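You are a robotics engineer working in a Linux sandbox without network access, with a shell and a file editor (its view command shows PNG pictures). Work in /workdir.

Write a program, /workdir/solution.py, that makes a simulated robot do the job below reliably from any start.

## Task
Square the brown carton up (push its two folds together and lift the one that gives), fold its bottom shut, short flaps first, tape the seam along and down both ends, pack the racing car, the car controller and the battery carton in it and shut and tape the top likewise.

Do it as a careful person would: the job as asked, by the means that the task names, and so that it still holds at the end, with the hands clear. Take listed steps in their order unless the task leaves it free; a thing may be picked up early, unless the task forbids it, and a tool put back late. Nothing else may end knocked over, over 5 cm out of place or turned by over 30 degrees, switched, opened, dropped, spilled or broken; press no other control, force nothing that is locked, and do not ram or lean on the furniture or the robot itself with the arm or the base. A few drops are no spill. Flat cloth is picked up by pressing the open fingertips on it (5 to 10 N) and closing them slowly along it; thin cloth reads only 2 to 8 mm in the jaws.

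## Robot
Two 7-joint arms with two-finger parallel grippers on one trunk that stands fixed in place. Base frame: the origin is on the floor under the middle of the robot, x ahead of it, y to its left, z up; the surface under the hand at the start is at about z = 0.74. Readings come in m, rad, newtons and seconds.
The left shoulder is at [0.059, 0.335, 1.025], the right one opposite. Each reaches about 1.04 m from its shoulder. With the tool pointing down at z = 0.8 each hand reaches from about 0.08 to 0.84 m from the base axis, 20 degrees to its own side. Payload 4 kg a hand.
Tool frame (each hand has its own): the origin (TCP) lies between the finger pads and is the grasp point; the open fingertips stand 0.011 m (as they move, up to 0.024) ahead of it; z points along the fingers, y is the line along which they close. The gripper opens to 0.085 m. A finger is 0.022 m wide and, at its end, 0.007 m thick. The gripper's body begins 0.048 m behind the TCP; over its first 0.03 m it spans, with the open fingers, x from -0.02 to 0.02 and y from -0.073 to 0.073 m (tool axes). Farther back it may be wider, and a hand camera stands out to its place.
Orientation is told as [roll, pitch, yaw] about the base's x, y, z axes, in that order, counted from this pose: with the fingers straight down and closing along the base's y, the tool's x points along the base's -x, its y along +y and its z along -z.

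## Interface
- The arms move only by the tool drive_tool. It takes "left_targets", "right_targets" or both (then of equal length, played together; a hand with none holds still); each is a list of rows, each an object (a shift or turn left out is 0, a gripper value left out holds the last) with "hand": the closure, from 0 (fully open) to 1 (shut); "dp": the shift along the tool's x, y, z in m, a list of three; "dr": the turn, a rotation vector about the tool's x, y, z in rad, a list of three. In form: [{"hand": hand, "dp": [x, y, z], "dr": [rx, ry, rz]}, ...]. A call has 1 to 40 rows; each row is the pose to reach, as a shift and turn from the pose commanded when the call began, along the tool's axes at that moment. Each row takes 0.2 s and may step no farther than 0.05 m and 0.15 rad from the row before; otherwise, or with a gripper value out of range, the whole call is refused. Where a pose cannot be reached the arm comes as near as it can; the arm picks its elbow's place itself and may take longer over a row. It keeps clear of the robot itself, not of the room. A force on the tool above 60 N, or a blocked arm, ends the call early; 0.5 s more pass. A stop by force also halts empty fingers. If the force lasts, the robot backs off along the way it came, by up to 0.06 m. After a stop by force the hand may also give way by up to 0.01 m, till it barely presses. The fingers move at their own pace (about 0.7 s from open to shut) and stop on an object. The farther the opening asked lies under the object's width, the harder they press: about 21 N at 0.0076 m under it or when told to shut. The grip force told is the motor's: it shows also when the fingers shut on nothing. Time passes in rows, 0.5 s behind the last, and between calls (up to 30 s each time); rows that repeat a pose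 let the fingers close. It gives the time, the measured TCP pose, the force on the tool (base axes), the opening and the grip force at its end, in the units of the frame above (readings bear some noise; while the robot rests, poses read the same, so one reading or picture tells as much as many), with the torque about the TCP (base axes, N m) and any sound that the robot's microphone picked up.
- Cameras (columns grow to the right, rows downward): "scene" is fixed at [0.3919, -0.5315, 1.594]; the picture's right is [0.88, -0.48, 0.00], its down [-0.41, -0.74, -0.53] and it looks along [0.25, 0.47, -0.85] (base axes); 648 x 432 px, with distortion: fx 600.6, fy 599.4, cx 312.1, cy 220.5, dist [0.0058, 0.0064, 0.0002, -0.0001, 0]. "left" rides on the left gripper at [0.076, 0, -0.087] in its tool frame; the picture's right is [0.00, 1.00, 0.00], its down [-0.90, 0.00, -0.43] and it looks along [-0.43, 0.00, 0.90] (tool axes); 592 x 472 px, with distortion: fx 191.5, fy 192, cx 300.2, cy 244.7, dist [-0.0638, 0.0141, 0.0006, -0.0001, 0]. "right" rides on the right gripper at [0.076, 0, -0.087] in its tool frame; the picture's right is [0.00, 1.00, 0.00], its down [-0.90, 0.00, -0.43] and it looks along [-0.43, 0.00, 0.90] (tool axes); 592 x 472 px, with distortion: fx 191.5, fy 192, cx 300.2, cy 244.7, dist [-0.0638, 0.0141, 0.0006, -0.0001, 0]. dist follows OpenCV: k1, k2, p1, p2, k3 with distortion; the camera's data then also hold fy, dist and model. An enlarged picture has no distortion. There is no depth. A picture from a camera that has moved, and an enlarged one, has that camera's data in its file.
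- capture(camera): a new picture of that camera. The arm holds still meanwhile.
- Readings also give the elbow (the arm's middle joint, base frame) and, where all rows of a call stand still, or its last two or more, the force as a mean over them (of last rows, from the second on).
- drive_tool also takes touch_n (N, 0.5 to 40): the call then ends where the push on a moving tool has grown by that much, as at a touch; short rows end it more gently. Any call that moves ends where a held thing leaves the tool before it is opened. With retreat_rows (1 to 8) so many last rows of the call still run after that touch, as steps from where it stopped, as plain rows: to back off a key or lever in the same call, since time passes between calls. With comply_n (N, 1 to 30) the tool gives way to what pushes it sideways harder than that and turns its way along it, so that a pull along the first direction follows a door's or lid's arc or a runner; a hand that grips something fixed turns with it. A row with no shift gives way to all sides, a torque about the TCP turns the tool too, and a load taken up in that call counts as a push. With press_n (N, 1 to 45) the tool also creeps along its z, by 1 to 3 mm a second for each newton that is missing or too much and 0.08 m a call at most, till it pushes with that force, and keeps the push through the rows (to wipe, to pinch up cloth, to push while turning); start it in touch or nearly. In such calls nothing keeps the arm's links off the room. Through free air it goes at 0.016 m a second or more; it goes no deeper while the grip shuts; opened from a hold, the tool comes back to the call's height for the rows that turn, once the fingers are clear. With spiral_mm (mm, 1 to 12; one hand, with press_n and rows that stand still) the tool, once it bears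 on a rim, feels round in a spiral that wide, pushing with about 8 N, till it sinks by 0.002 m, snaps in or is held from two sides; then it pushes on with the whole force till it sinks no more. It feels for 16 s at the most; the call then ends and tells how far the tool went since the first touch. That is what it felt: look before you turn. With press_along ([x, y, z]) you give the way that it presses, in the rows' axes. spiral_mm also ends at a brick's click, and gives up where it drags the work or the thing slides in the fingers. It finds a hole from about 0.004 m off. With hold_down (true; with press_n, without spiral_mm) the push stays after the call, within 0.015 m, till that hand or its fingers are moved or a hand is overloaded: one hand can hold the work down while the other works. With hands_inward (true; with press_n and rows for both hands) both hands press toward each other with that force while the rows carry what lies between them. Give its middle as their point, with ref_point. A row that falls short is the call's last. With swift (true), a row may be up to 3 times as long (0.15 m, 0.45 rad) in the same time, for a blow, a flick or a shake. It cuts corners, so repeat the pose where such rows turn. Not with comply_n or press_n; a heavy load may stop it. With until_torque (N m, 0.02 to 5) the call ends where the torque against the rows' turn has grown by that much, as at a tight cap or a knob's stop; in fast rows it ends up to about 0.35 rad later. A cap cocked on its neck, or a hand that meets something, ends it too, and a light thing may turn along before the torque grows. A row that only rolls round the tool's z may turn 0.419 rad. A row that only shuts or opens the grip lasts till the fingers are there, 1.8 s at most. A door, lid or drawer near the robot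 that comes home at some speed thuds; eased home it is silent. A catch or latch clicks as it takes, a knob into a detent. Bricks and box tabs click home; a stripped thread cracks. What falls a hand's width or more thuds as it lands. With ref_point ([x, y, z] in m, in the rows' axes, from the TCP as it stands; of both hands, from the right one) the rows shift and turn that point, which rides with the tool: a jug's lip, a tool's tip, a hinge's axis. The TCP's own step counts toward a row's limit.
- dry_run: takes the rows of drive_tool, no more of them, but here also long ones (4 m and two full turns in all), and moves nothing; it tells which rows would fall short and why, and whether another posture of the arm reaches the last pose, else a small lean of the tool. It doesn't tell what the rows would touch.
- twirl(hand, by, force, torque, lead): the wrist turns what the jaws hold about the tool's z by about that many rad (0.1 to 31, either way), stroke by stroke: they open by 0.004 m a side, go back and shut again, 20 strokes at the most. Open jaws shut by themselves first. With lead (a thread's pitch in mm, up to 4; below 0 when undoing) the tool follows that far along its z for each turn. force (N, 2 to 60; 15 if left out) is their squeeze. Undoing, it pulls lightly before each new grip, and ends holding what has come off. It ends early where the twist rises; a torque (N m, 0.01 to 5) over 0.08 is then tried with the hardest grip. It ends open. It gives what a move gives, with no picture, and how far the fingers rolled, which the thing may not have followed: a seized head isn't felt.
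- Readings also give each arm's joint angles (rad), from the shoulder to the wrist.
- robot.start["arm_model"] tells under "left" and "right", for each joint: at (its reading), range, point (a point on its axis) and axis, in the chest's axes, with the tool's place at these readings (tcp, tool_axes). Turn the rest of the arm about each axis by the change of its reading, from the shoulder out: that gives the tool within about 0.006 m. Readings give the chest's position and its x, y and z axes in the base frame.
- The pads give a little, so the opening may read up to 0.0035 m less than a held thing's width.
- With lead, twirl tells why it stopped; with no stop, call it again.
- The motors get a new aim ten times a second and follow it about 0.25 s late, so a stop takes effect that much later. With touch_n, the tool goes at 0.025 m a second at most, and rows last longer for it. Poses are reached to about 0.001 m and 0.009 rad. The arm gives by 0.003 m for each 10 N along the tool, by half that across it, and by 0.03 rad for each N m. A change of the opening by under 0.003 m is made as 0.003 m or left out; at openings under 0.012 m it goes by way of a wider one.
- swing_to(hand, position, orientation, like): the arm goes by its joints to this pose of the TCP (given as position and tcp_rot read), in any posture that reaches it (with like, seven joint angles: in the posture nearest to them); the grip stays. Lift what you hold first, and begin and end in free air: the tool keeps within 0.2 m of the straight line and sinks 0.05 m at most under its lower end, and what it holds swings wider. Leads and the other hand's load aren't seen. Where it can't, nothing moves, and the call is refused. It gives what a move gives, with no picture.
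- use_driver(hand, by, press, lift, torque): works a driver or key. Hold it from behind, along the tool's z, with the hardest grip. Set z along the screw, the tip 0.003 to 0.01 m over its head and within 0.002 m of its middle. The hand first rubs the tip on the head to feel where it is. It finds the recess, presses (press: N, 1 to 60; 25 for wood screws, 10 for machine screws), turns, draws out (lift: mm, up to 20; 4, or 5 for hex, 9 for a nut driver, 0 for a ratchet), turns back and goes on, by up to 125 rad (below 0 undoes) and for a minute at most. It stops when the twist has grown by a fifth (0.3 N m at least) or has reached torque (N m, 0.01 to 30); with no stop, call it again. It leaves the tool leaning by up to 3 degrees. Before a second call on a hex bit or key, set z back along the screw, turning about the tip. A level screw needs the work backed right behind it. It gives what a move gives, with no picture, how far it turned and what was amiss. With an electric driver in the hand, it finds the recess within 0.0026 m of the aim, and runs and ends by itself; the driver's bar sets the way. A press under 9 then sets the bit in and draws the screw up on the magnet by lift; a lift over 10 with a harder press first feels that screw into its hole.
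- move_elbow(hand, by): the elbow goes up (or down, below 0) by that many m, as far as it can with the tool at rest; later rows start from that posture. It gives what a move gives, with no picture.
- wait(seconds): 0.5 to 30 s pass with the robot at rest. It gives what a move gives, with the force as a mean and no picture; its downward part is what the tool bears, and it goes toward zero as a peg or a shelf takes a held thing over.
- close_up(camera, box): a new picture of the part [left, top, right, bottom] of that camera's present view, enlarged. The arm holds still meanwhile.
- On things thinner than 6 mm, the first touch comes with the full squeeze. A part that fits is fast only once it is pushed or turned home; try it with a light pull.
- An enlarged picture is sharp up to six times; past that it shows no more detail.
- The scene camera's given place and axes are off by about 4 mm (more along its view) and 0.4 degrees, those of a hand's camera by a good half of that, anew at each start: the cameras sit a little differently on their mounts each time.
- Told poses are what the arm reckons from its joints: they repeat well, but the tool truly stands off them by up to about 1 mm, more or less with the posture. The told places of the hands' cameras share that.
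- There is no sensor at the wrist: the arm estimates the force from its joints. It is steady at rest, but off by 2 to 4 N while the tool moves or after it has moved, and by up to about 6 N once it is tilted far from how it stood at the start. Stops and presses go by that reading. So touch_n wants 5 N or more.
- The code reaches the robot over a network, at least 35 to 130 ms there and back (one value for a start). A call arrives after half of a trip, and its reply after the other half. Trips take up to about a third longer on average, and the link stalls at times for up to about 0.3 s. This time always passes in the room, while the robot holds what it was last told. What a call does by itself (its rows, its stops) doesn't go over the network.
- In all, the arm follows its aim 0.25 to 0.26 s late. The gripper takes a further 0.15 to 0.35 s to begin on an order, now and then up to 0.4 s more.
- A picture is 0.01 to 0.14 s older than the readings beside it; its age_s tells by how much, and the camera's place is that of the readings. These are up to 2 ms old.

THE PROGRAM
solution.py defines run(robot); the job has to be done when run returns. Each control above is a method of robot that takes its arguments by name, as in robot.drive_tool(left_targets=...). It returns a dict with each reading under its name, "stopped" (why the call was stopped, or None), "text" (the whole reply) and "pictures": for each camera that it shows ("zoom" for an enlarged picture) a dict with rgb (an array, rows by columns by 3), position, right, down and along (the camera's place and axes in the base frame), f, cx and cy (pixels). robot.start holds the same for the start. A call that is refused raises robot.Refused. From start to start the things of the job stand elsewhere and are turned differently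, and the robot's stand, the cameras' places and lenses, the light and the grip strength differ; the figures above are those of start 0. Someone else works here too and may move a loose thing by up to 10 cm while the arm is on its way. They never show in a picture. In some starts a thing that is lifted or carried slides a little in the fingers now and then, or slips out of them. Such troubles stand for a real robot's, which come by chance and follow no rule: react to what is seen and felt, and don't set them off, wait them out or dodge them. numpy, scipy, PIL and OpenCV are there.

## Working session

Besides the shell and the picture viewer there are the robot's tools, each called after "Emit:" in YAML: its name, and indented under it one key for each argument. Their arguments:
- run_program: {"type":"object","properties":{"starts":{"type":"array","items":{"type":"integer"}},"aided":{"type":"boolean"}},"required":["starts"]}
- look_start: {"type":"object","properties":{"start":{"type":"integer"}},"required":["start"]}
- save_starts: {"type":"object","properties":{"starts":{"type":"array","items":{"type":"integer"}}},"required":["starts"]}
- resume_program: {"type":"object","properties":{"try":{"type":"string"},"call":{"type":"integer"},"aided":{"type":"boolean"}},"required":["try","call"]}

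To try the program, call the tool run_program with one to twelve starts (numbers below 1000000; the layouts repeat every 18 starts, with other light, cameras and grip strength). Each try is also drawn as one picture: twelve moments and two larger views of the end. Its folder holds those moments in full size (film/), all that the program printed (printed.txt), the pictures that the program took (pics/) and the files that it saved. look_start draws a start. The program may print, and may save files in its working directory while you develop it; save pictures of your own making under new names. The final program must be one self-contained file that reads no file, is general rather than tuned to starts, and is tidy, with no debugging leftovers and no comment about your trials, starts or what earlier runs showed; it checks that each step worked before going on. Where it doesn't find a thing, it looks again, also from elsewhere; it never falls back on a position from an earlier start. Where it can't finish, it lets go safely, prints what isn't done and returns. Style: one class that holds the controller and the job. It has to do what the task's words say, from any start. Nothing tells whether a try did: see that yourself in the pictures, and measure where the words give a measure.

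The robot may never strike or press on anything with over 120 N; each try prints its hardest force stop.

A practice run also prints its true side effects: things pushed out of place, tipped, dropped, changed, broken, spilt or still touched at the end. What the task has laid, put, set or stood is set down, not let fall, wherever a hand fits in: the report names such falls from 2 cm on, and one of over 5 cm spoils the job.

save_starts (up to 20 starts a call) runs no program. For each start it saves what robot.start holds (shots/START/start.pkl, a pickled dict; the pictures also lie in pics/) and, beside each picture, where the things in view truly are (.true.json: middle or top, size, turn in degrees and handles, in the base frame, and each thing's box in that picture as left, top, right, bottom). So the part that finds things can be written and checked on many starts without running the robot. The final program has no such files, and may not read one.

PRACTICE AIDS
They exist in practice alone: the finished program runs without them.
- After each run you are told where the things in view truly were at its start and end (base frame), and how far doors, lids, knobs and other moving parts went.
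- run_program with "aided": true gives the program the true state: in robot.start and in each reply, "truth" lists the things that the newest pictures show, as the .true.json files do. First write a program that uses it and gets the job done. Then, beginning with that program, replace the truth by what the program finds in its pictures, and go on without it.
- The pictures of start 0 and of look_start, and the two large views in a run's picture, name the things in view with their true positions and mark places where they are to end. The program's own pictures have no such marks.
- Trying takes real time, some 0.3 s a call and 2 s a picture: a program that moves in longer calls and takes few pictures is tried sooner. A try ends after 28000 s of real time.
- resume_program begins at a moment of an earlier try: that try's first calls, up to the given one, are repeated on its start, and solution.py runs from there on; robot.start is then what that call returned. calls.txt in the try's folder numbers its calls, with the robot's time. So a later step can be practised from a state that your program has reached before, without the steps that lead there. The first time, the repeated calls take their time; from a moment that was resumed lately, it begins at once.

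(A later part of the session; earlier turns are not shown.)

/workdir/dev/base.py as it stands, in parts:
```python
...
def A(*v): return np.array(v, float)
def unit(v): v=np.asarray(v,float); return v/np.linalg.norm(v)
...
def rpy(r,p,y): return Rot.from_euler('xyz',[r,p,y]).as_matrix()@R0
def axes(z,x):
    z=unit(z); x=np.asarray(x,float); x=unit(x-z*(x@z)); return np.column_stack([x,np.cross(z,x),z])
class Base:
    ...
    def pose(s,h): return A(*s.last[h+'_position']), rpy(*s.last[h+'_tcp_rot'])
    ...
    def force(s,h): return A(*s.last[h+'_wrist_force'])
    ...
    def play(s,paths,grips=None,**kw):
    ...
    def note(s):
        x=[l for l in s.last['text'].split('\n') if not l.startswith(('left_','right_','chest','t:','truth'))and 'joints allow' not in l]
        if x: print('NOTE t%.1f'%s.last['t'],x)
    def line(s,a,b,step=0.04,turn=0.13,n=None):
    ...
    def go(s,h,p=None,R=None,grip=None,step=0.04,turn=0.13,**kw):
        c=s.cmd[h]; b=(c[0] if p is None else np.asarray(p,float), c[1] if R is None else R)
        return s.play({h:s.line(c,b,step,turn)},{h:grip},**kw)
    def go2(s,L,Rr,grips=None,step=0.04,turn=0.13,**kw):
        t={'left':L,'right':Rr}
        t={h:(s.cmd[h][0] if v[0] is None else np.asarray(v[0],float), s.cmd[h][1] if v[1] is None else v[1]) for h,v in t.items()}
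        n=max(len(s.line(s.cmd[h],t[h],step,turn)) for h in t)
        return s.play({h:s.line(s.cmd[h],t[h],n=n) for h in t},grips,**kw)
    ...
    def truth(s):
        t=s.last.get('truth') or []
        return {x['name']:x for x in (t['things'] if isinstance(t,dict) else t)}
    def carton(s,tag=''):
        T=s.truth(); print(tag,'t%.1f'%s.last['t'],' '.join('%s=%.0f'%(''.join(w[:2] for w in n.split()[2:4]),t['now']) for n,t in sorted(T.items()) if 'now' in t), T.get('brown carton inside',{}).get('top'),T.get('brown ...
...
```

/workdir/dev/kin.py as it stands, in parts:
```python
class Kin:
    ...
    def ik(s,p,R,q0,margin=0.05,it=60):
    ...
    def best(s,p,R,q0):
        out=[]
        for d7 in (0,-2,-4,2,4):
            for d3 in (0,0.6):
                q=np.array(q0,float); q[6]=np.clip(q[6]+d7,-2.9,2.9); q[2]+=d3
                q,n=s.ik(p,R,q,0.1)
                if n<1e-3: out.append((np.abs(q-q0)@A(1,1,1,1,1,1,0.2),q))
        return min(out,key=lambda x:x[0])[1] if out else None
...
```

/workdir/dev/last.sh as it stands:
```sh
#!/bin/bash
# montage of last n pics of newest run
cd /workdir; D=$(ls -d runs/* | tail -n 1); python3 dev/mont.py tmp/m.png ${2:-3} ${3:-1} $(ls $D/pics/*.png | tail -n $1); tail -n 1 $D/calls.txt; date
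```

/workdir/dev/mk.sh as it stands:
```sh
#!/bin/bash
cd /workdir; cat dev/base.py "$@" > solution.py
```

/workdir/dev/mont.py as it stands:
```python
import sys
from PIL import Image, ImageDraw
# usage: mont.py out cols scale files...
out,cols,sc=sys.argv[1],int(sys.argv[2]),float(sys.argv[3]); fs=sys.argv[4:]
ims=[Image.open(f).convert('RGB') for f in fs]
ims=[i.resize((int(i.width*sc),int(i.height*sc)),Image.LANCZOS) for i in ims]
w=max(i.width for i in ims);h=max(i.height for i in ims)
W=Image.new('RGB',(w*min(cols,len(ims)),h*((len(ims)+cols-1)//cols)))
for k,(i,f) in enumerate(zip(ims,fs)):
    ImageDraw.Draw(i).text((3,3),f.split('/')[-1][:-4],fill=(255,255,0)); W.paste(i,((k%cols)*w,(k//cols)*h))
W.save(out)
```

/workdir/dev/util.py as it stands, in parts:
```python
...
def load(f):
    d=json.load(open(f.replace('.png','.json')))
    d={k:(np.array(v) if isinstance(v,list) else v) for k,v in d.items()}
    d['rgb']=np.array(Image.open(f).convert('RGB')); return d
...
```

View /workdir/tmp/m.png

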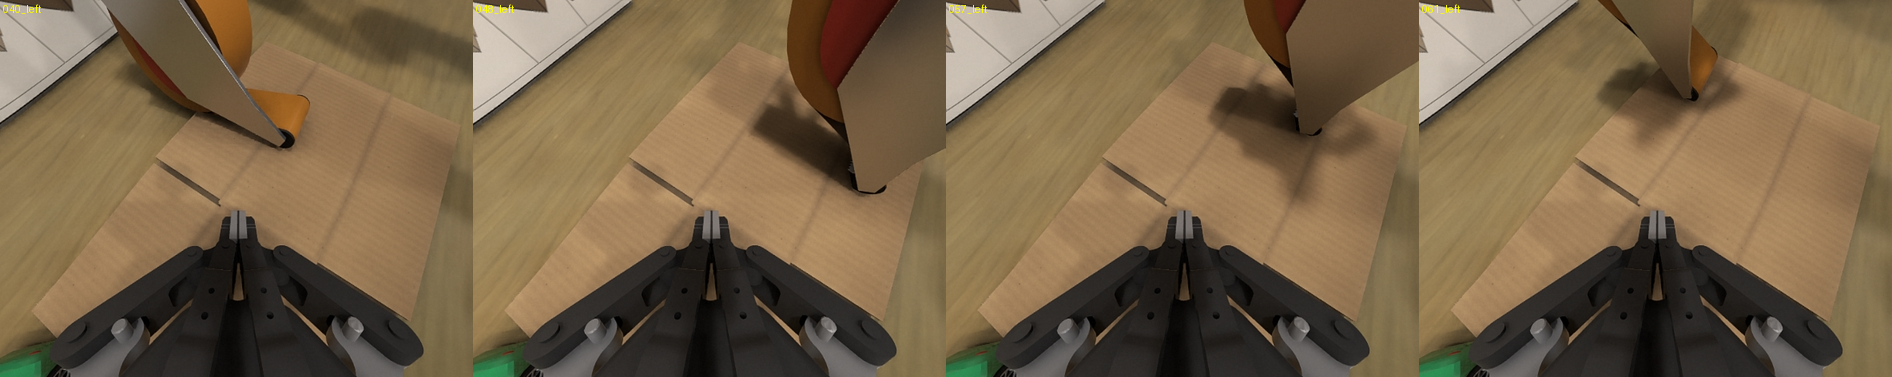

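```bash
cd /workdir
cat > dev/ko.py <<'EOF'
import sys,pickle; sys.path.insert(0,'/workdir/dev')
from base import *
exec(open('/workdir/dev/kin.py').read())
st=pickle.load(open('/workdir/shots/0/start.pkl','rb'))
K={k:Kin(st['arm_model'][k],A(*st['chest position']),st['chest axes']) for k in ('left','right')}
Q0={k:K[k].at.copy() for k in K}
Z=A(0,0,1); X=A(1,0,0); Y=A(0,1,0)
def follow(h,poses,q=None):
    if q is None: q=K[h].best(*poses[0],Q0[h])
    if q is None: return None
    out=[]
    for p,R in poses:
        q,n=K[h].ik(p,R,q,0.03)
        if n>1e-3: return None
        out.append(q)
    return np.array(out)
EOF
cat > tmp/k1.py <<'EOF'
exec(open('/workdir/dev/ko.py').read())
def path(W,psi,zt,beta):
    sd=A(math.cos(psi),math.sin(psi),0); b=math.radians(beta); out=[]
    for s_,z,al in [(-.132,-.045,90),(-.132,0,90),(-.11,.012,85),(-.06,.012,75),(0,.012,65),(.06,.012,55),(.12,.012,45),(.132,0,40),(.132,-.045,40),(.14,-.045,60),(.14,-.045,75)]:
        al=math.radians(al); u=-(math.cos(al)*sd+math.sin(al)*Z); v=-math.sin(al)*sd+math.cos(al)*Z; w=np.cross(u,v)
        P=A(W[0],W[1],zt+z)+s_*sd
        out.append((P-0.1795*u+0.0325*v,axes(math.sin(b)*u-math.cos(b)*w,u)))
    return out
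for psi in (165,180,195,210):
  for beta in (0,30):
    print('psi',psi,'beta',beta)
    for wx in (0.48,0.53,0.58):
        row=''
        for wy in (-0.05,-0.15,-0.25):
            for zt in (0.928,0.843):
                ps=path((wx,wy),math.radians(psi),zt,beta)
                d=[np.linalg.norm(p-0.3095*R[:,2]-A(0.059,-0.335,1.025)) for p,R in ps]
                q=follow('right',ps)
                row+=' %.2f-%.2f %s'%(min(d),max(d),'  X ' if q is None else '%.2f'%abs(q[:,5]).max())
            row+=' |'
        print('  ',wx,row)
EOF
python3 tmp/k1.py
```

```text
psi 165 beta 0
   0.48  0.11-0.51   X  0.12-0.51   X  | 0.11-0.53   X  0.12-0.53   X  | 0.18-0.57   X  0.19-0.56   X  |
   0.53  0.16-0.56   X  0.16-0.55   X  | 0.16-0.58   X  0.16-0.57   X  | 0.21-0.61   X  0.22-0.61   X  |
   0.58  0.21-0.61   X  0.21-0.60   X  | 0.21-0.63   X  0.21-0.62   X  | 0.25-0.66 1.37 0.25-0.65 1.34 |
psi 165 beta 30
   0.48  0.16-0.56   X  0.12-0.53   X  | 0.10-0.57   X  0.02-0.55   X  | 0.13-0.60   X  0.08-0.58   X  |
   0.53  0.16-0.61   X  0.13-0.58   X  | 0.11-0.62   X  0.05-0.59   X  | 0.13-0.65   X  0.09-0.62   X  |
   0.58  0.18-0.66   X  0.16-0.63   X  | 0.14-0.67   X  0.10-0.64   X  | 0.16-0.69   X  0.13-0.67   X  |
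psi 180 beta 0
   0.48  0.17-0.59   X  0.18-0.59   X  | 0.21-0.60   X  0.22-0.60   X  | 0.28-0.63 1.41 0.29-0.63 1.37 |
   0.53  0.22-0.64   X  0.23-0.64   X  | 0.25-0.65 1.39 0.26-0.65 1.36 | 0.32-0.68 1.52 0.32-0.68 1.49 |
   0.58  0.27-0.69 1.32 0.28-0.69 1.30 | 0.30-0.70 1.44 0.30-0.70 1.42 | 0.35-0.73 1.74 0.36-0.72 1.71 |
psi 180 beta 30
   0.48  0.11-0.63   X  0.06-0.61   X  | 0.14-0.64   X  0.10-0.61   X  | 0.21-0.66   X  0.19-0.63   X  |
   0.53  0.14-0.68   X  0.11-0.65   X  | 0.17-0.68   X  0.13-0.66   X  | 0.23-0.70   X  0.21-0.68   X  |
   0.58  0.18-0.73   X  0.16-0.70   X  | 0.20-0.73   X  0.18-0.71   X  | 0.26-0.75   X  0.24-0.73   X  |
psi 195 beta 0
   0.48  0.27-0.67 1.43 0.28-0.66 1.40 | 0.32-0.67 1.51 0.32-0.67 1.47 | 0.38-0.69 1.73 0.38-0.68 1.69 |
   0.53  0.32-0.72 1.55 0.32-0.71 1.52 | 0.36-0.72 1.75 0.36-0.72 1.69 | 0.42-0.74   X  0.42-0.73 1.96 |
   0.58  0.37-0.76   X  0.37-0.76   X  | 0.40-0.77   X  0.40-0.76   X  | 0.46-0.78   X  0.46-0.78   X  |
psi 195 beta 30
   0.48  0.18-0.69   X  0.15-0.67   X  | 0.24-0.69   X  0.22-0.67   X  | 0.32-0.70 1.81 0.30-0.68 1.64 |
   0.53  0.22-0.74   X  0.20-0.72   X  | 0.27-0.74   X  0.25-0.72 1.68 | 0.34-0.75   X  0.33-0.73 1.90 |
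   0.58  0.26-0.79   X  0.25-0.77   X  | 0.31-0.79   X  0.29-0.77   X  | 0.37-0.80   X  0.36-0.78   X  |
psi 210 beta 0
   0.48  0.38-0.73 1.84 0.38-0.73 1.78 | 0.42-0.72 1.92 0.42-0.72 1.90 | 0.47-0.73   X  0.48-0.73   X  |
   0.53  0.42-0.78   X  0.43-0.78   X  | 0.46-0.77   X  0.46-0.77   X  | 0.51-0.78   X  0.51-0.78   X  |
   0.58  0.47-0.83   X  0.47-0.83   X  | 0.50-0.82   X  0.51-0.82   X  | 0.55-0.83   X  0.56-0.83   X  |
psi 210 beta 30
   0.48  0.29-0.75   X  0.27-0.73 1.77 | 0.34-0.74   X  0.33-0.71 1.81 | 0.42-0.74   X  0.41-0.72 1.95 |
   0.53  0.33-0.80   X  0.32-0.77   X  | 0.38-0.79   X  0.37-0.76   X  | 0.45-0.79   X  0.44-0.77   X  |
   0.58  0.37-0.84   X  0.36-0.82   X  | 0.42-0.83   X  0.41-0.81   X  | 0.48-0.83   X  0.47-0.81   X  |
```

```bash
cd /workdir
cat >> dev/base.py <<'EOF'
Z=A(0,0,1); X=A(1,0,0); Y=A(0,1,0)
def tip_len(g): return 0.0242-0.057*(1-math.sqrt(1-((g/2-0.0045)/0.057)**2))
def closure(g): return float(np.clip(1-g/0.0853,0,1))
def dirn(a): return A(math.cos(a),math.sin(a),0)
sind=lambda a: math.sin(math.radians(a)); cosd=lambda a: math.cos(math.radians(a))
def flat_pose(T):
    t=T['brown carton back wall']; ax=A(*t['axis']); d=unit(A(ax[1],-ax[0],0))
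    return A(*t['pivot'])*A(1,1,0)+0.205*d, math.atan2(d[1],d[0])
def wall_angle(s):
    for n,t in s.truth().items():
        if 'wall' in n: return 180-t['now'] if 'back' in n else t['now']
def brief(s,tag):
    print(tag,'t%.1f'%s.last['t'],'wall',wall_angle(s),*['%s e%s F%s'%(h[0],np.round((s.pose(h)[0]-s.cmd[h][0])*1000,0),s.force(h)) for h in ('left','right')])
EOF
sed -i "s/and 'joints allow' not in l\]/and 'joints allow' not in l and 'stops so far' not in l]/; s/if x: print('NOTE t%.1f'%s.last\['t'\],x)/if x: print('NOTE t%.1f'%s.last['t'],[l[:130] for l in x])/" dev/base.py
cat > dev/e5.py <<'EOF'
def run(robot):
    s=Base(robot)
    c,a=flat_pose(s.truth()); d=dirn(a); n=np.cross(d,Z); c=c+0.74*Z
    g=0.04
    def left(th,pre,lift=0):
        t=np.interp(th,[2,8,30,90,140],[5,5,40,40,20])
        R=axes(-sind(t)*d-cosd(t)*Z,n); up=-cosd(t)*d+sind(t)*Z
        C=c-0.035*d+0.24*(cosd(th)*d+sind(th)*Z)+np.interp(th,[2,10],[-0.004,0.005])*Z
        h=np.interp(th,[2,8,30],[0.0025,0.004,g*sind(40)]) if th<30 else g*sind(t)
        E=C-h*Z-h/math.tan(math.radians(max(th,90-t)))*d+np.interp(th,[20,90,140],[0,0.002,0.002])*d
        diag=unit(c-0.205*d-C)*(A(1,1,0) if th<3 else 1)
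        return E+pre*diag+g/2*up-tip_len(g)*R[:,2]+lift*Z,R
    def right(th,pre,lift=0):
        t=np.interp(th,[20,75],[0,25])
        R=axes(sind(t)*d-cosd(t)*Z,-d); h=0.001+0.022*sind(t)
        E=c-0.205*d+h*Z+(h-0.001)/math.tan(math.radians(th))*d+pre*d
        return E+0.011*R[:,0]-0.024*R[:,2]+lift*Z,R
    s.go2((A(0.45,0.15,0.92),rpy(0,0,2.3)),(A(0.48,-0.36,0.88),rpy(0,0,-3.0)))
    s.go2(left(2,-0.012,0.08),right(2,-0.012,0.08),{'left':closure(g),'right':1})
    s.go2(left(2,-0.012,0.01),right(2,-0.012,0.01)); s.go2(left(2,-0.012),right(2,-0.012)); brief(s,'down'); print(s.last['left_grip_width'],s.last['left_joint angles'],s.last['right_joint angles'])
    s.go2(left(2,0.012),right(2,0.012),step=0.005); brief(s,'squeeze')
    def sweep(t0,t1,both=True):
        ths=np.linspace(t0,t1,int(abs(t1-t0)/2)+1)[1:]
        pre=lambda th: np.interp(th,[2,10,40,70,110,120],[0.012,0.012,0.005,0.004,0.004,0.0])
        P={'left':[left(t,pre(t)) for t in ths]}
        if both: P['right']=[right(t,pre(t)) for t in ths]
        s.play(P); brief(s,'th%d'%t1)
    for t0,t1 in ((2,6),(6,14),(14,30),(30,50),(50,76)): sweep(t0,t1)
    robot.capture(camera='scene')
    s.go('right',s.cmd['right'][0]-0.04*d+0.02*Z); s.go('right',s.cmd['right'][0]-0.18*d+0.12*Z); brief(s,'away')
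    robot.capture(camera='scene')
    for t0,t1 in ((76,90),(90,110),(110,130)): sweep(t0,t1,False)
    robot.capture(camera='scene')
    for t0,t1 in ((130,110),(110,90),(90,70)):
        ths=np.linspace(t0,t1,11)[1:]; s.play({'left':[left(t,-0.004) for t in ths]}); brief(s,'back%d'%t1)
    s.go('left',s.cmd['left'][0]+0.1*d+0.02*Z); brief(s,'free'); s.carton()
    robot.capture(camera='scene')
EOF
dev/mk.sh dev/kin.py dev/e5.py
```

```text
(no output)
```

Emit:
resume_program:
  try: "006_start13"
  call: 7
  aided: true

```text
start 13: the program crashed; ended at 26 s after 8 calls; force stops 0; side effects: parcel back is still touched; parcel left is still touched; picture: runs/015_start13/film.png
truly, at the start (base frame, m): brown carton middle [0.652, -0.14, 0.742], turned -82.0 degrees; racing car middle [0.596, 0.073, 0.758], turned 126.0 degrees; brown carton inside top [0.608, -0.146, 0.828], turned -82.0 degrees; car controller middle [0.718, 0.102, 0.756], turned 115.0 degrees; battery carton middle [0.861, 0.111, 0.766], turned 143.0 degrees; brown carton back bottom flap middle [0.584, -0.321, 0.752], turned to 0.0 degrees (shut 90.0, open 0.0); brown carton front bottom flap middle [0.559, -0.153, 0.742], turned to 0.0 degrees (shut 90.0, open 0.0); brown carton left bottom flap middle [0.558, -0.118, 0.749], turned to 0.0 degrees (shut 90.0, open 0.0); brown carton right bottom flap middle [0.593, -0.356, 0.745], turned to -0.0 degrees (shut 90.0, open 0.0); brown carton back wall middle [0.677, -0.308, 0.752], turned to 178.0 degrees (shut 90.0, open 0.0); brown carton left wall middle [0.647, -0.105, 0.749], turned to 2.0 degrees (shut 90.0, open 0.0); brown carton right wall middle [0.682, -0.343, 0.745], turned to 2.0 degrees (shut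 90.0, open 0.0); spoiler middle [0.665, 0.255, 0.771], turned -90.0 degrees; lamp bar middle [0.62, 0.328, 0.76], turned -90.0 degrees; brown carton back top flap middle [0.77, -0.294, 0.752], turned to 0.0 degrees (shut 90.0, open 0.0); brown carton left top flap middle [0.736, -0.092, 0.749], turned to 0.0 degrees (shut 90.0, open 0.0)
truly, at the end (base frame, m): brown carton middle [0.508, -0.086, 0.767], turned -97.0 degrees; racing car middle [0.592, 0.086, 0.758], turned 129.0 degrees; car controller middle [0.718, 0.102, 0.756], turned 115.0 degrees; battery carton middle [0.861, 0.111, 0.766], turned 143.0 degrees; brown carton left wall middle [0.512, -0.052, 0.777], turned to 2.0 degrees (shut 90.0, open 0.0); brown carton right wall middle [0.482, -0.289, 0.751], turned to 2.0 degrees (shut 90.0, open 0.0); brown carton left bottom flap middle [0.423, -0.041, 0.778], turned to 0.0 degrees (shut 90.0, open 0.0); brown carton left top flap middle [0.602, -0.063, 0.776], turned to 0.0 degrees (shut 90.0, open 0.0); brown carton back wall middle [0.486, -0.255, 0.762], turned to 178.0 degrees (shut 90.0, open 0.0); brown carton right bottom flap middle [0.393, -0.278, 0.752], turned to -0.0 degrees (shut 90.0, open 0.0); brown carton right top flap middle [0.571, -0.3, 0.751], turned to -0.0 degrees (shut 90.0, open 0.0); brown carton front bottom flap middle [0.415, -0.074, 0.768], turned to 0.1 degrees (shut 90.0, open 0.0); brown carton front top flap middle [0.601, -0.098, 0.766], turned to 0.0 degrees (shut 90.0, open 0.0); brown carton back bottom flap middle [0.393, -0.243, 0.762], turned to 0.0 degrees (shut 90.0, open 0.0); brown carton back top flap middle [0.58, -0.267, 0.761], turned to 0.0 degrees (shut 90.0, open 0.0); red tape gun middle [0.591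, -0.563, 0.769], turned 28.0 degrees
truly, parts that move: brown carton back bottom flap turns from 90 (shut) to 0 (open) degrees: 0 at the start, 0 to 0 on the way, 0 at the end; brown carton front bottom flap turns from 90 (shut) to 0 (open) degrees: 0 at the start, 0 to 0.1 on the way, 0.1 at the end; brown carton left bottom flap turns from 90 (shut) to 0 (open) degrees: 0 at the start, 0 to 0 on the way, 0 at the end; brown carton right bottom flap turns from 90 (shut) to 0 (open) degrees: -0 at the start, -0 to -0 on the way, -0 at the end; brown carton back wall turns from 90 (shut) to 0 (open) degrees: 178 at the start, 178 to 178 on the way, 178 at the end; brown carton left wall turns from 90 (shut) to 0 (open) degrees: 2 at the start, 2 to 2 on the way, 2 at the end; brown carton right wall turns from 90 (shut) to 0 (open) degrees: 2 at the start, 2 to 2 on the way, 2 at the end; brown carton back top flap turns from 90 (shut) to 0 (open) degrees: 0 at the start, 0 to 0 on the way, 0 at the end
down t21.0 wall 2.0 l e[ 0. -0.  3.] F[-0.1  0.5  6. ] r e[ 0. -0. -0.] F[-0.6 -0.7 -0.7]
0.0403 [0.55, 0.857, 0.026, 1.504, -0.148, 0.752, -0.305] [-0.028, 0.686, 0.195, 1.969, -0.251, 0.515, -1.288]
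squeeze t23.1 wall 2.0 l e[ 3. 12.  1.] F[ 1.9 15.2  4.6] r e[ -1. -11.   0.] F[ -3.  -16.5   0.1]
th6 t24.6 wall 2.0 l e[ 2. 13. -3.] F[ 2.8 15.7 -3.5] r e[ -1. -10.  -0.] F[ -3. -15.   1.]
NOTE t26.0 ['stopped in row 3 (left hand): the held thing left the tool; the commanded pose is now the measured one']
th14 t26.0 wall 2.0 l e[0. 0. 0.] F[2.  1.5 0. ] r e[0. 0. 0.] F[ 1.2 -0.4 -1.8]
Traceback (most recent call last):
  File "solution.py", line 165, in run
    for t0,t1 in ((2,6),(6,14),(14,30),(30,50),(50,76)): sweep(t0,t1)
                                                         ~~~~~^^^^^^^
  File "solution.py", line 164, in sweep
    s.play(P); brief(s,'th%d'%t1)
    ~~~~~~^^^
  File "solution.py", line 35, in play
    s.last=s.r.drive_tool(**a,**kw); s.note()
           ~~~~~~~~~~~~~~^^^^^^^^^^
Refused: row 1 steps farther than a row can; nothing moved
```

```bash
cd /workdir; dev/last.sh 4 4 0.7
```

```text
14 26.0 s drive_tool
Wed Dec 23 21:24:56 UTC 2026ls: cannot access 'runs/015_start13/pics/*.png': No such file or directory
Traceback (most recent call last):
  File "/workdir/dev/mont.py", line 7, in <module>
    w=max(i.width for i in ims);h=max(i.height for i in ims)
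ValueError: max() iterable argument is empty
```

View /workdir/tmp/m.png

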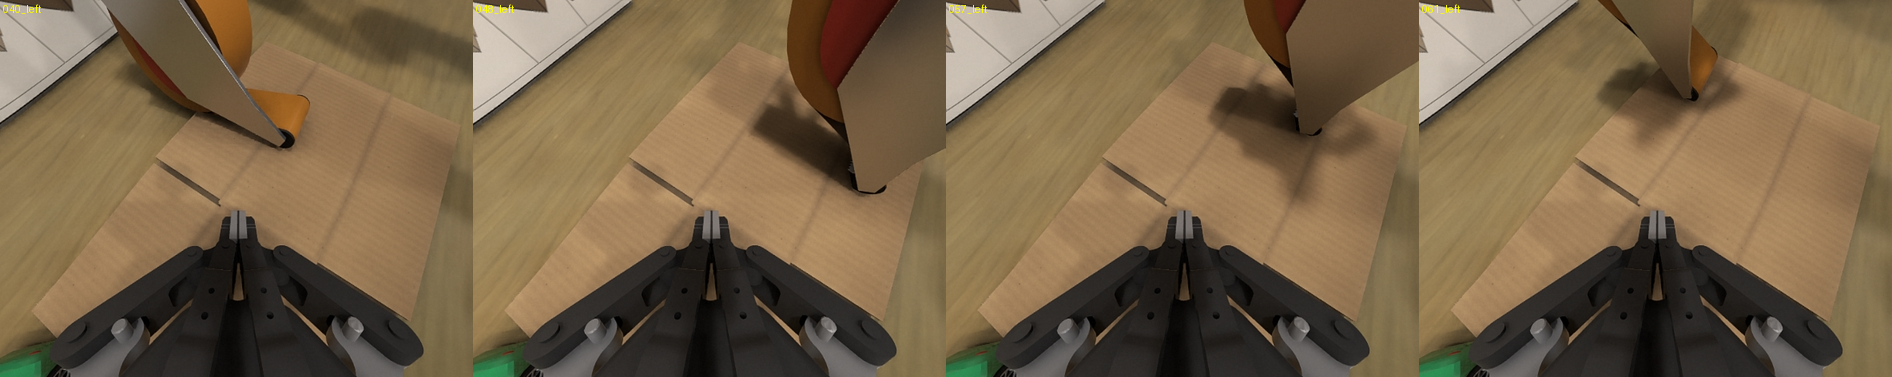

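```bash
cd /workdir; ls; ls dev runs; cat dev/base.py
```

```text
dev
pics
runs
shots
solution.py
start0
tmp
dev:
base.py
e1.py
e2.py
e3.py
e4.py
e5.py
kin.py
ko.py
last.sh
mk.sh
mont.py
util.py

runs:
002_start0
003_start0
004_start9
005_start9
006_start13
007_start13
008_start13
009_start13
010_start13
011_start13
012_start13
013_start13
014_start13
015_start13
import numpy as np, cv2, math
from scipy.spatial.transform import Rotation as Rot, Slerp
np.set_printoptions(precision=4, suppress=True, linewidth=160)
R0 = np.diag([-1.0, 1.0, -1.0])
def A(*v): return np.array(v, float)
def unit(v): v=np.asarray(v,float); return v/np.linalg.norm(v)
def rv(v): return Rot.from_rotvec(np.asarray(v,float)).as_matrix()
def rz(a): return rv([0,0,a])
def rpy(r,p,y): return Rot.from_euler('xyz',[r,p,y]).as_matrix()@R0
def axes(z,x):
    z=unit(z); x=np.asarray(x,float); x=unit(x-z*(x@z)); return np.column_stack([x,np.cross(z,x),z])
class Base:
    def __init__(s, robot):
        s.r=robot; s.last=robot.start; s.cmd={}; s.grip={}
        for h in ('left','right'): s.sync(h)
    def pose(s,h): return A(*s.last[h+'_position']), rpy(*s.last[h+'_tcp_rot'])
    def sync(s,h): s.cmd[h]=s.pose(h)
    def force(s,h): return A(*s.last[h+'_wrist_force'])
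    def rows(s,h,poses,grips):
        p0,Rc=s.cmd[h]; out=[]
        for (p,R),g in zip(poses,grips):
            row={'dp':(Rc.T@(p-p0)).tolist(),'dr':Rot.from_matrix(Rc.T@R).as_rotvec().tolist()}
            if g is not None: row['hand']=float(g)
            out.append(row)
        return out
    def play(s,paths,grips=None,**kw):
        grips=grips or {}
        n=max(len(v) for v in paths.values())
        paths={h:list(v)+[v[-1]]*(n-len(v)) for h,v in paths.items()}
        for i in range(0,n,40):
            a={}
            for h,v in paths.items():
                g=grips.get(h); g=g if isinstance(g,list) else [g]*n
                a[h+'_targets']=s.rows(h,v[i:i+40],g[i:i+40])
            s.last=s.r.drive_tool(**a,**kw); s.note()
            for h,v in paths.items(): s.cmd[h]=v[i:i+40][-1]
            if s.last['stopped'] or 'out of reach' in s.last['text']:
                for h in paths: s.sync(h)
                break
        return s.last
    def note(s):
        x=[l for l in s.last['text'].split('\n') if not l.startswith(('left_','right_','chest','t:','truth'))and 'joints allow' not in l and 'stops so far' not in l]
        if x: print('NOTE t%.1f'%s.last['t'],[l[:130] for l in x])
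    def line(s,a,b,step=0.04,turn=0.13,n=None):
        d=Rot.from_matrix(a[1].T@b[1]).as_rotvec()
        n=n or max(1,math.ceil(np.linalg.norm(b[0]-a[0])/step),math.ceil(np.linalg.norm(d)/turn))
        return [(a[0]+(b[0]-a[0])*k/n,a[1]@rv(d*k/n)) for k in range(1,n+1)]
    def go(s,h,p=None,R=None,grip=None,step=0.04,turn=0.13,**kw):
        c=s.cmd[h]; b=(c[0] if p is None else np.asarray(p,float), c[1] if R is None else R)
        return s.play({h:s.line(c,b,step,turn)},{h:grip},**kw)
    def go2(s,L,Rr,grips=None,step=0.04,turn=0.13,**kw):
        t={'left':L,'right':Rr}
        t={h:(s.cmd[h][0] if v[0] is None else np.asarray(v[0],float), s.cmd[h][1] if v[1] is None else v[1]) for h,v in t.items()}
        n=max(len(s.line(s.cmd[h],t[h],step,turn)) for h in t)
        return s.play({h:s.line(s.cmd[h],t[h],n=n) for h in t},grips,**kw)
    def show(s,tag=''):
        for h in ('left','right'):
            p,R=s.pose(h)
            print(tag,h[0],'t%.1f'%s.last['t'],p,'err',(p-s.cmd[h][0])*1000,'rot',A(*s.last[h+'_tcp_rot']),'F',s.force(h),'M',A(*s.last[h+'_moment']),'w',s.last[h+'_grip_width'],s.last[h+'_grip_force'])
    def truth(s):
        t=s.last.get('truth') or []
        return {x['name']:x for x in (t['things'] if isinstance(t,dict) else t)}
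    def carton(s,tag=''):
        T=s.truth(); print(tag,'t%.1f'%s.last['t'],' '.join('%s=%.0f'%(''.join(w[:2] for w in n.split()[2:4]),t['now']) for n,t in sorted(T.items()) if 'now' in t), T.get('brown carton inside',{}).get('top'),T.get('brown carton inside',{}).get('yaw'),T.get('brown carton',{}).get('centre'))
    def look_pose(s,eye,target,xhint):
        al=unit(np.asarray(target)-eye); C=axes(al,xhint)
        Ct=axes([-0.4304,0,0.9027],[1,0,0]); R=C@Ct.T
        return np.asarray(eye)-R@A(0.076,0,-0.087),R
def project(pic,P):
    d=np.atleast_2d(P)-pic['position']; z=d@pic['along']; x=d@pic['right']/z; y=d@pic['down']/z
    k1,k2,p1,p2,k3=pic.get('dist',np.zeros(5)) if pic.get('dist') is not None else np.zeros(5)
    r2=x*x+y*y; f=1+k1*r2+k2*r2**2+k3*r2**3
    xd=x*f+2*p1*x*y+p2*(r2+2*x*x); yd=y*f+p1*(r2+2*y*y)+2*p2*x*y
    return np.column_stack([pic['f']*xd+pic['cx'],(pic.get('fy') or pic['f'])*yd+pic['cy']])
def zoom_at(s,cam,P,half):
    pic=s.r.capture(camera=cam)['pictures'][cam]
    u,v=project(pic,P)[0]; H,W=pic['rgb'].shape[:2]; hv=half*H/W
    u=np.clip(u,half,W-half); v=np.clip(v,hv,H-hv)
    return s.r.close_up(camera=cam,box=[int(u-half),int(v-hv),int(u+half),int(v+hv)])['pictures']['zoom']
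Z=A(0,0,1); X=A(1,0,0); Y=A(0,1,0)
def tip_len(g): return 0.0242-0.057*(1-math.sqrt(1-((g/2-0.0045)/0.057)**2))
def closure(g): return float(np.clip(1-g/0.0853,0,1))
def dirn(a): return A(math.cos(a),math.sin(a),0)
sind=lambda a: math.sin(math.radians(a)); cosd=lambda a: math.cos(math.radians(a))
def flat_pose(T):
    t=T['brown carton back wall']; ax=A(*t['axis']); d=unit(A(ax[1],-ax[0],0))
    return A(*t['pivot'])*A(1,1,0)+0.205*d, math.atan2(d[1],d[0])
def wall_angle(s):
    for n,t in s.truth().items():
        if 'wall' in n: return 180-t['now'] if 'back' in n else t['now']
def brief(s,tag):
    print(tag,'t%.1f'%s.last['t'],'wall',wall_angle(s),*['%s e%s F%s'%(h[0],np.round((s.pose(h)[0]-s.cmd[h][0])*1000,0),s.force(h)) for h in ('left','right')])
```

```bash
cd /workdir; cat dev/kin.py dev/ko.py dev/util.py dev/mk.sh dev/last.sh dev/mont.py; cat dev/e5.py
```

```text
class Kin:
    def __init__(s,m,chest,cax):
        C=np.array(cax).T
        s.at=np.array(m['at']); s.lim=np.array(m['range'])
        s.pt=np.array(m['point'])@C.T+chest; s.ax=np.array([unit(a) for a in m['axis']])@C.T
        s.p=C@np.array(m['tcp'])+chest
        u,_,vt=np.linalg.svd(C@np.array(m['tool_axes']).T); s.R=u@vt
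        s.K=[np.array([[0,-a[2],a[1]],[a[2],0,-a[0]],[-a[1],a[0],0]]) for a in s.ax]; s.K2=[k@k for k in s.K]
    def fk(s,q):
        R=np.eye(3); t=np.zeros(3); P=np.empty((7,3)); W=np.empty((7,3)); I=np.eye(3)
        for i in range(7):
            P[i]=R@s.pt[i]+t; W[i]=R@s.ax[i]; d=q[i]-s.at[i]
            Ri=I+math.sin(d)*s.K[i]+(1-math.cos(d))*s.K2[i]
            t=t+R@(s.pt[i]-Ri@s.pt[i]); R=R@Ri
        return R@s.p+t,R@s.R,P,W
    def ik(s,p,R,q0,margin=0.05,it=60):
        q=np.array(q0,float); lo,hi=s.lim[:,0]+margin,s.lim[:,1]-margin
        for _ in range(it):
            pp,RR,P,W=s.fk(q)
            e=np.r_[p-pp,0.3*Rot.from_matrix(R@RR.T).as_rotvec()]
            n=np.linalg.norm(e)
            if n<2e-4: break
            J=np.vstack([np.cross(W,pp-P).T,0.3*W.T])
            dq=J.T@np.linalg.solve(J@J.T+(1e-4+0.02*n*n)*np.eye(6),e)
            stuck=((q<=lo)&(dq<0))|((q>=hi)&(dq>0))
            if stuck.any():
                J[:,stuck]=0; dq=J.T@np.linalg.solve(J@J.T+(1e-4+0.02*n*n)*np.eye(6),e)
            q=np.clip(q+dq*min(1,0.5/max(abs(dq).max(),1e-9)),lo,hi)
        return q,n
    def best(s,p,R,q0):
        out=[]
        for d7 in (0,-2,-4,2,4):
            for d3 in (0,0.6):
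                q=np.array(q0,float); q[6]=np.clip(q[6]+d7,-2.9,2.9); q[2]+=d3
                q,n=s.ik(p,R,q,0.1)
                if n<1e-3: out.append((np.abs(q-q0)@A(1,1,1,1,1,1,0.2),q))
        return min(out,key=lambda x:x[0])[1] if out else None
def swing(s,h,p,R,like=None):
    if not hasattr(s,'kin'):
        st=s.r.start; s.kin={k:Kin(st['arm_model'][k],A(*st['chest position']),st['chest axes']) for k in ('left','right')}
    q=s.kin[h].best(np.asarray(p),R,A(*s.last[h+'_joint angles']) if like is None else like)
    if q is None: print('no ik',p); return False
    try: s.last=s.r.swing_to(hand=h,position=list(map(float,p)),orientation=Rot.from_matrix(R@R0.T).as_euler('xyz').tolist(),like=q.tolist())
    except s.r.Refused as e: print('refused',e); return False
    s.note(); s.sync(h); print('swing',q,s.last[h+'_joint angles']); return True
import sys,pickle; sys.path.insert(0,'/workdir/dev')
from base import *
exec(open('/workdir/dev/kin.py').read())
st=pickle.load(open('/workdir/shots/0/start.pkl','rb'))
K={k:Kin(st['arm_model'][k],A(*st['chest position']),st['chest axes']) for k in ('left','right')}
Q0={k:K[k].at.copy() for k in K}
Z=A(0,0,1); X=A(1,0,0); Y=A(0,1,0)
def follow(h,poses,q=None):
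    if q is None: q=K[h].best(*poses[0],Q0[h])
    if q is None: return None
    out=[]
    for p,R in poses:
        q,n=K[h].ik(p,R,q,0.03)
        if n>1e-3: return None
        out.append(q)
    return np.array(out)
import json,sys,numpy as np,cv2,math,glob
sys.path.insert(0,'/workdir/dev')
from base import *
from PIL import Image
def load(f):
    d=json.load(open(f.replace('.png','.json')))
    d={k:(np.array(v) if isinstance(v,list) else v) for k,v in d.items()}
    d['rgb']=np.array(Image.open(f).convert('RGB')); return d
def rays(pic,uv):
    uv=np.atleast_2d(np.asarray(uv,float))
    K=np.array([[pic['f'],0,pic['cx']],[0,pic.get('fy') or pic['f'],pic['cy']],[0,0,1]])
    n=cv2.undistortPoints(uv.reshape(-1,1,2),K,np.array(pic['dist'],float) if pic.get('dist') is not None else None).reshape(-1,2)
    return n[:,:1]*pic['right']+n[:,1:]*pic['down']+pic['along']
def onz(pic,uv,z):
    d=rays(pic,uv); return pic['position']+d*((z-pic['position'][2])/d[:,2:])
def tri(obs):
    M=np.zeros((3,3));b=np.zeros(3)
    for pic,uv in obs:
        d=unit(rays(pic,uv)[0]); P=np.eye(3)-np.outer(d,d); M+=P; b+=P@pic['position']
    return np.linalg.solve(M,b)
def ortho(pic,o,ex,ey,nx,ny,res):
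    i,j=np.meshgrid(np.arange(nx),np.arange(ny))
    P=o+i.reshape(-1,1)*res*ex+j.reshape(-1,1)*res*ey
    uv=project(pic,P).astype(np.float32).reshape(ny,nx,2)
    return cv2.remap(pic['rgb'],uv[...,0],uv[...,1],cv2.INTER_LINEAR)
#!/bin/bash
cd /workdir; cat dev/base.py "$@" > solution.py
#!/bin/bash
# montage of last n pics of newest run
cd /workdir; D=$(ls -d runs/* | tail -n 1); python3 dev/mont.py tmp/m.png ${2:-3} ${3:-1} $(ls $D/pics/*.png | tail -n $1); tail -n 1 $D/calls.txt; date
import sys
from PIL import Image, ImageDraw
# usage: mont.py out cols scale files...
out,cols,sc=sys.argv[1],int(sys.argv[2]),float(sys.argv[3]); fs=sys.argv[4:]
ims=[Image.open(f).convert('RGB') for f in fs]
ims=[i.resize((int(i.width*sc),int(i.height*sc)),Image.LANCZOS) for i in ims]
w=max(i.width for i in ims);h=max(i.height for i in ims)
W=Image.new('RGB',(w*min(cols,len(ims)),h*((len(ims)+cols-1)//cols)))
for k,(i,f) in enumerate(zip(ims,fs)):
    ImageDraw.Draw(i).text((3,3),f.split('/')[-1][:-4],fill=(255,255,0)); W.paste(i,((k%cols)*w,(k//cols)*h))
W.save(out)
def run(robot):
    s=Base(robot)
    c,a=flat_pose(s.truth()); d=dirn(a); n=np.cross(d,Z); c=c+0.74*Z
    g=0.04
    def left(th,pre,lift=0):
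        t=np.interp(th,[2,8,30,90,140],[5,5,40,40,20])
        R=axes(-sind(t)*d-cosd(t)*Z,n); up=-cosd(t)*d+sind(t)*Z
        C=c-0.035*d+0.24*(cosd(th)*d+sind(th)*Z)+np.interp(th,[2,10],[-0.004,0.005])*Z
        h=np.interp(th,[2,8,30],[0.0025,0.004,g*sind(40)]) if th<30 else g*sind(t)
        E=C-h*Z-h/math.tan(math.radians(max(th,90-t)))*d+np.interp(th,[20,90,140],[0,0.002,0.002])*d
        diag=unit(c-0.205*d-C)*(A(1,1,0) if th<3 else 1)
        return E+pre*diag+g/2*up-tip_len(g)*R[:,2]+lift*Z,R
    def right(th,pre,lift=0):
        t=np.interp(th,[20,75],[0,25])
        R=axes(sind(t)*d-cosd(t)*Z,-d); h=0.001+0.022*sind(t)
        E=c-0.205*d+h*Z+(h-0.001)/math.tan(math.radians(th))*d+pre*d
        return E+0.011*R[:,0]-0.024*R[:,2]+lift*Z,R
    s.go2((A(0.45,0.15,0.92),rpy(0,0,2.3)),(A(0.48,-0.36,0.88),rpy(0,0,-3.0)))
    s.go2(left(2,-0.012,0.08),right(2,-0.012,0.08),{'left':closure(g),'right':1})
    s.go2(left(2,-0.012,0.01),right(2,-0.012,0.01)); s.go2(left(2,-0.012),right(2,-0.012)); brief(s,'down'); print(s.last['left_grip_width'],s.last['left_joint angles'],s.last['right_joint angles'])
    s.go2(left(2,0.012),right(2,0.012),step=0.005); brief(s,'squeeze')
    def sweep(t0,t1,both=True):
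        ths=np.linspace(t0,t1,int(abs(t1-t0)/2)+1)[1:]
        pre=lambda th: np.interp(th,[2,10,40,70,110,120],[0.012,0.012,0.005,0.004,0.004,0.0])
        P={'left':[left(t,pre(t)) for t in ths]}
        if both: P['right']=[right(t,pre(t)) for t in ths]
        s.play(P); brief(s,'th%d'%t1)
    for t0,t1 in ((2,6),(6,14),(14,30),(30,50),(50,76)): sweep(t0,t1)
    robot.capture(camera='scene')
    s.go('right',s.cmd['right'][0]-0.04*d+0.02*Z); s.go('right',s.cmd['right'][0]-0.18*d+0.12*Z); brief(s,'away')
    robot.capture(camera='scene')
    for t0,t1 in ((76,90),(90,110),(110,130)): sweep(t0,t1,False)
    robot.capture(camera='scene')
    for t0,t1 in ((130,110),(110,90),(90,70)):
        ths=np.linspace(t0,t1,11)[1:]; s.play({'left':[left(t,-0.004) for t in ths]}); brief(s,'back%d'%t1)
    s.go('left',s.cmd['left'][0]+0.1*d+0.02*Z); brief(s,'free'); s.carton()
    robot.capture(camera='scene')
```

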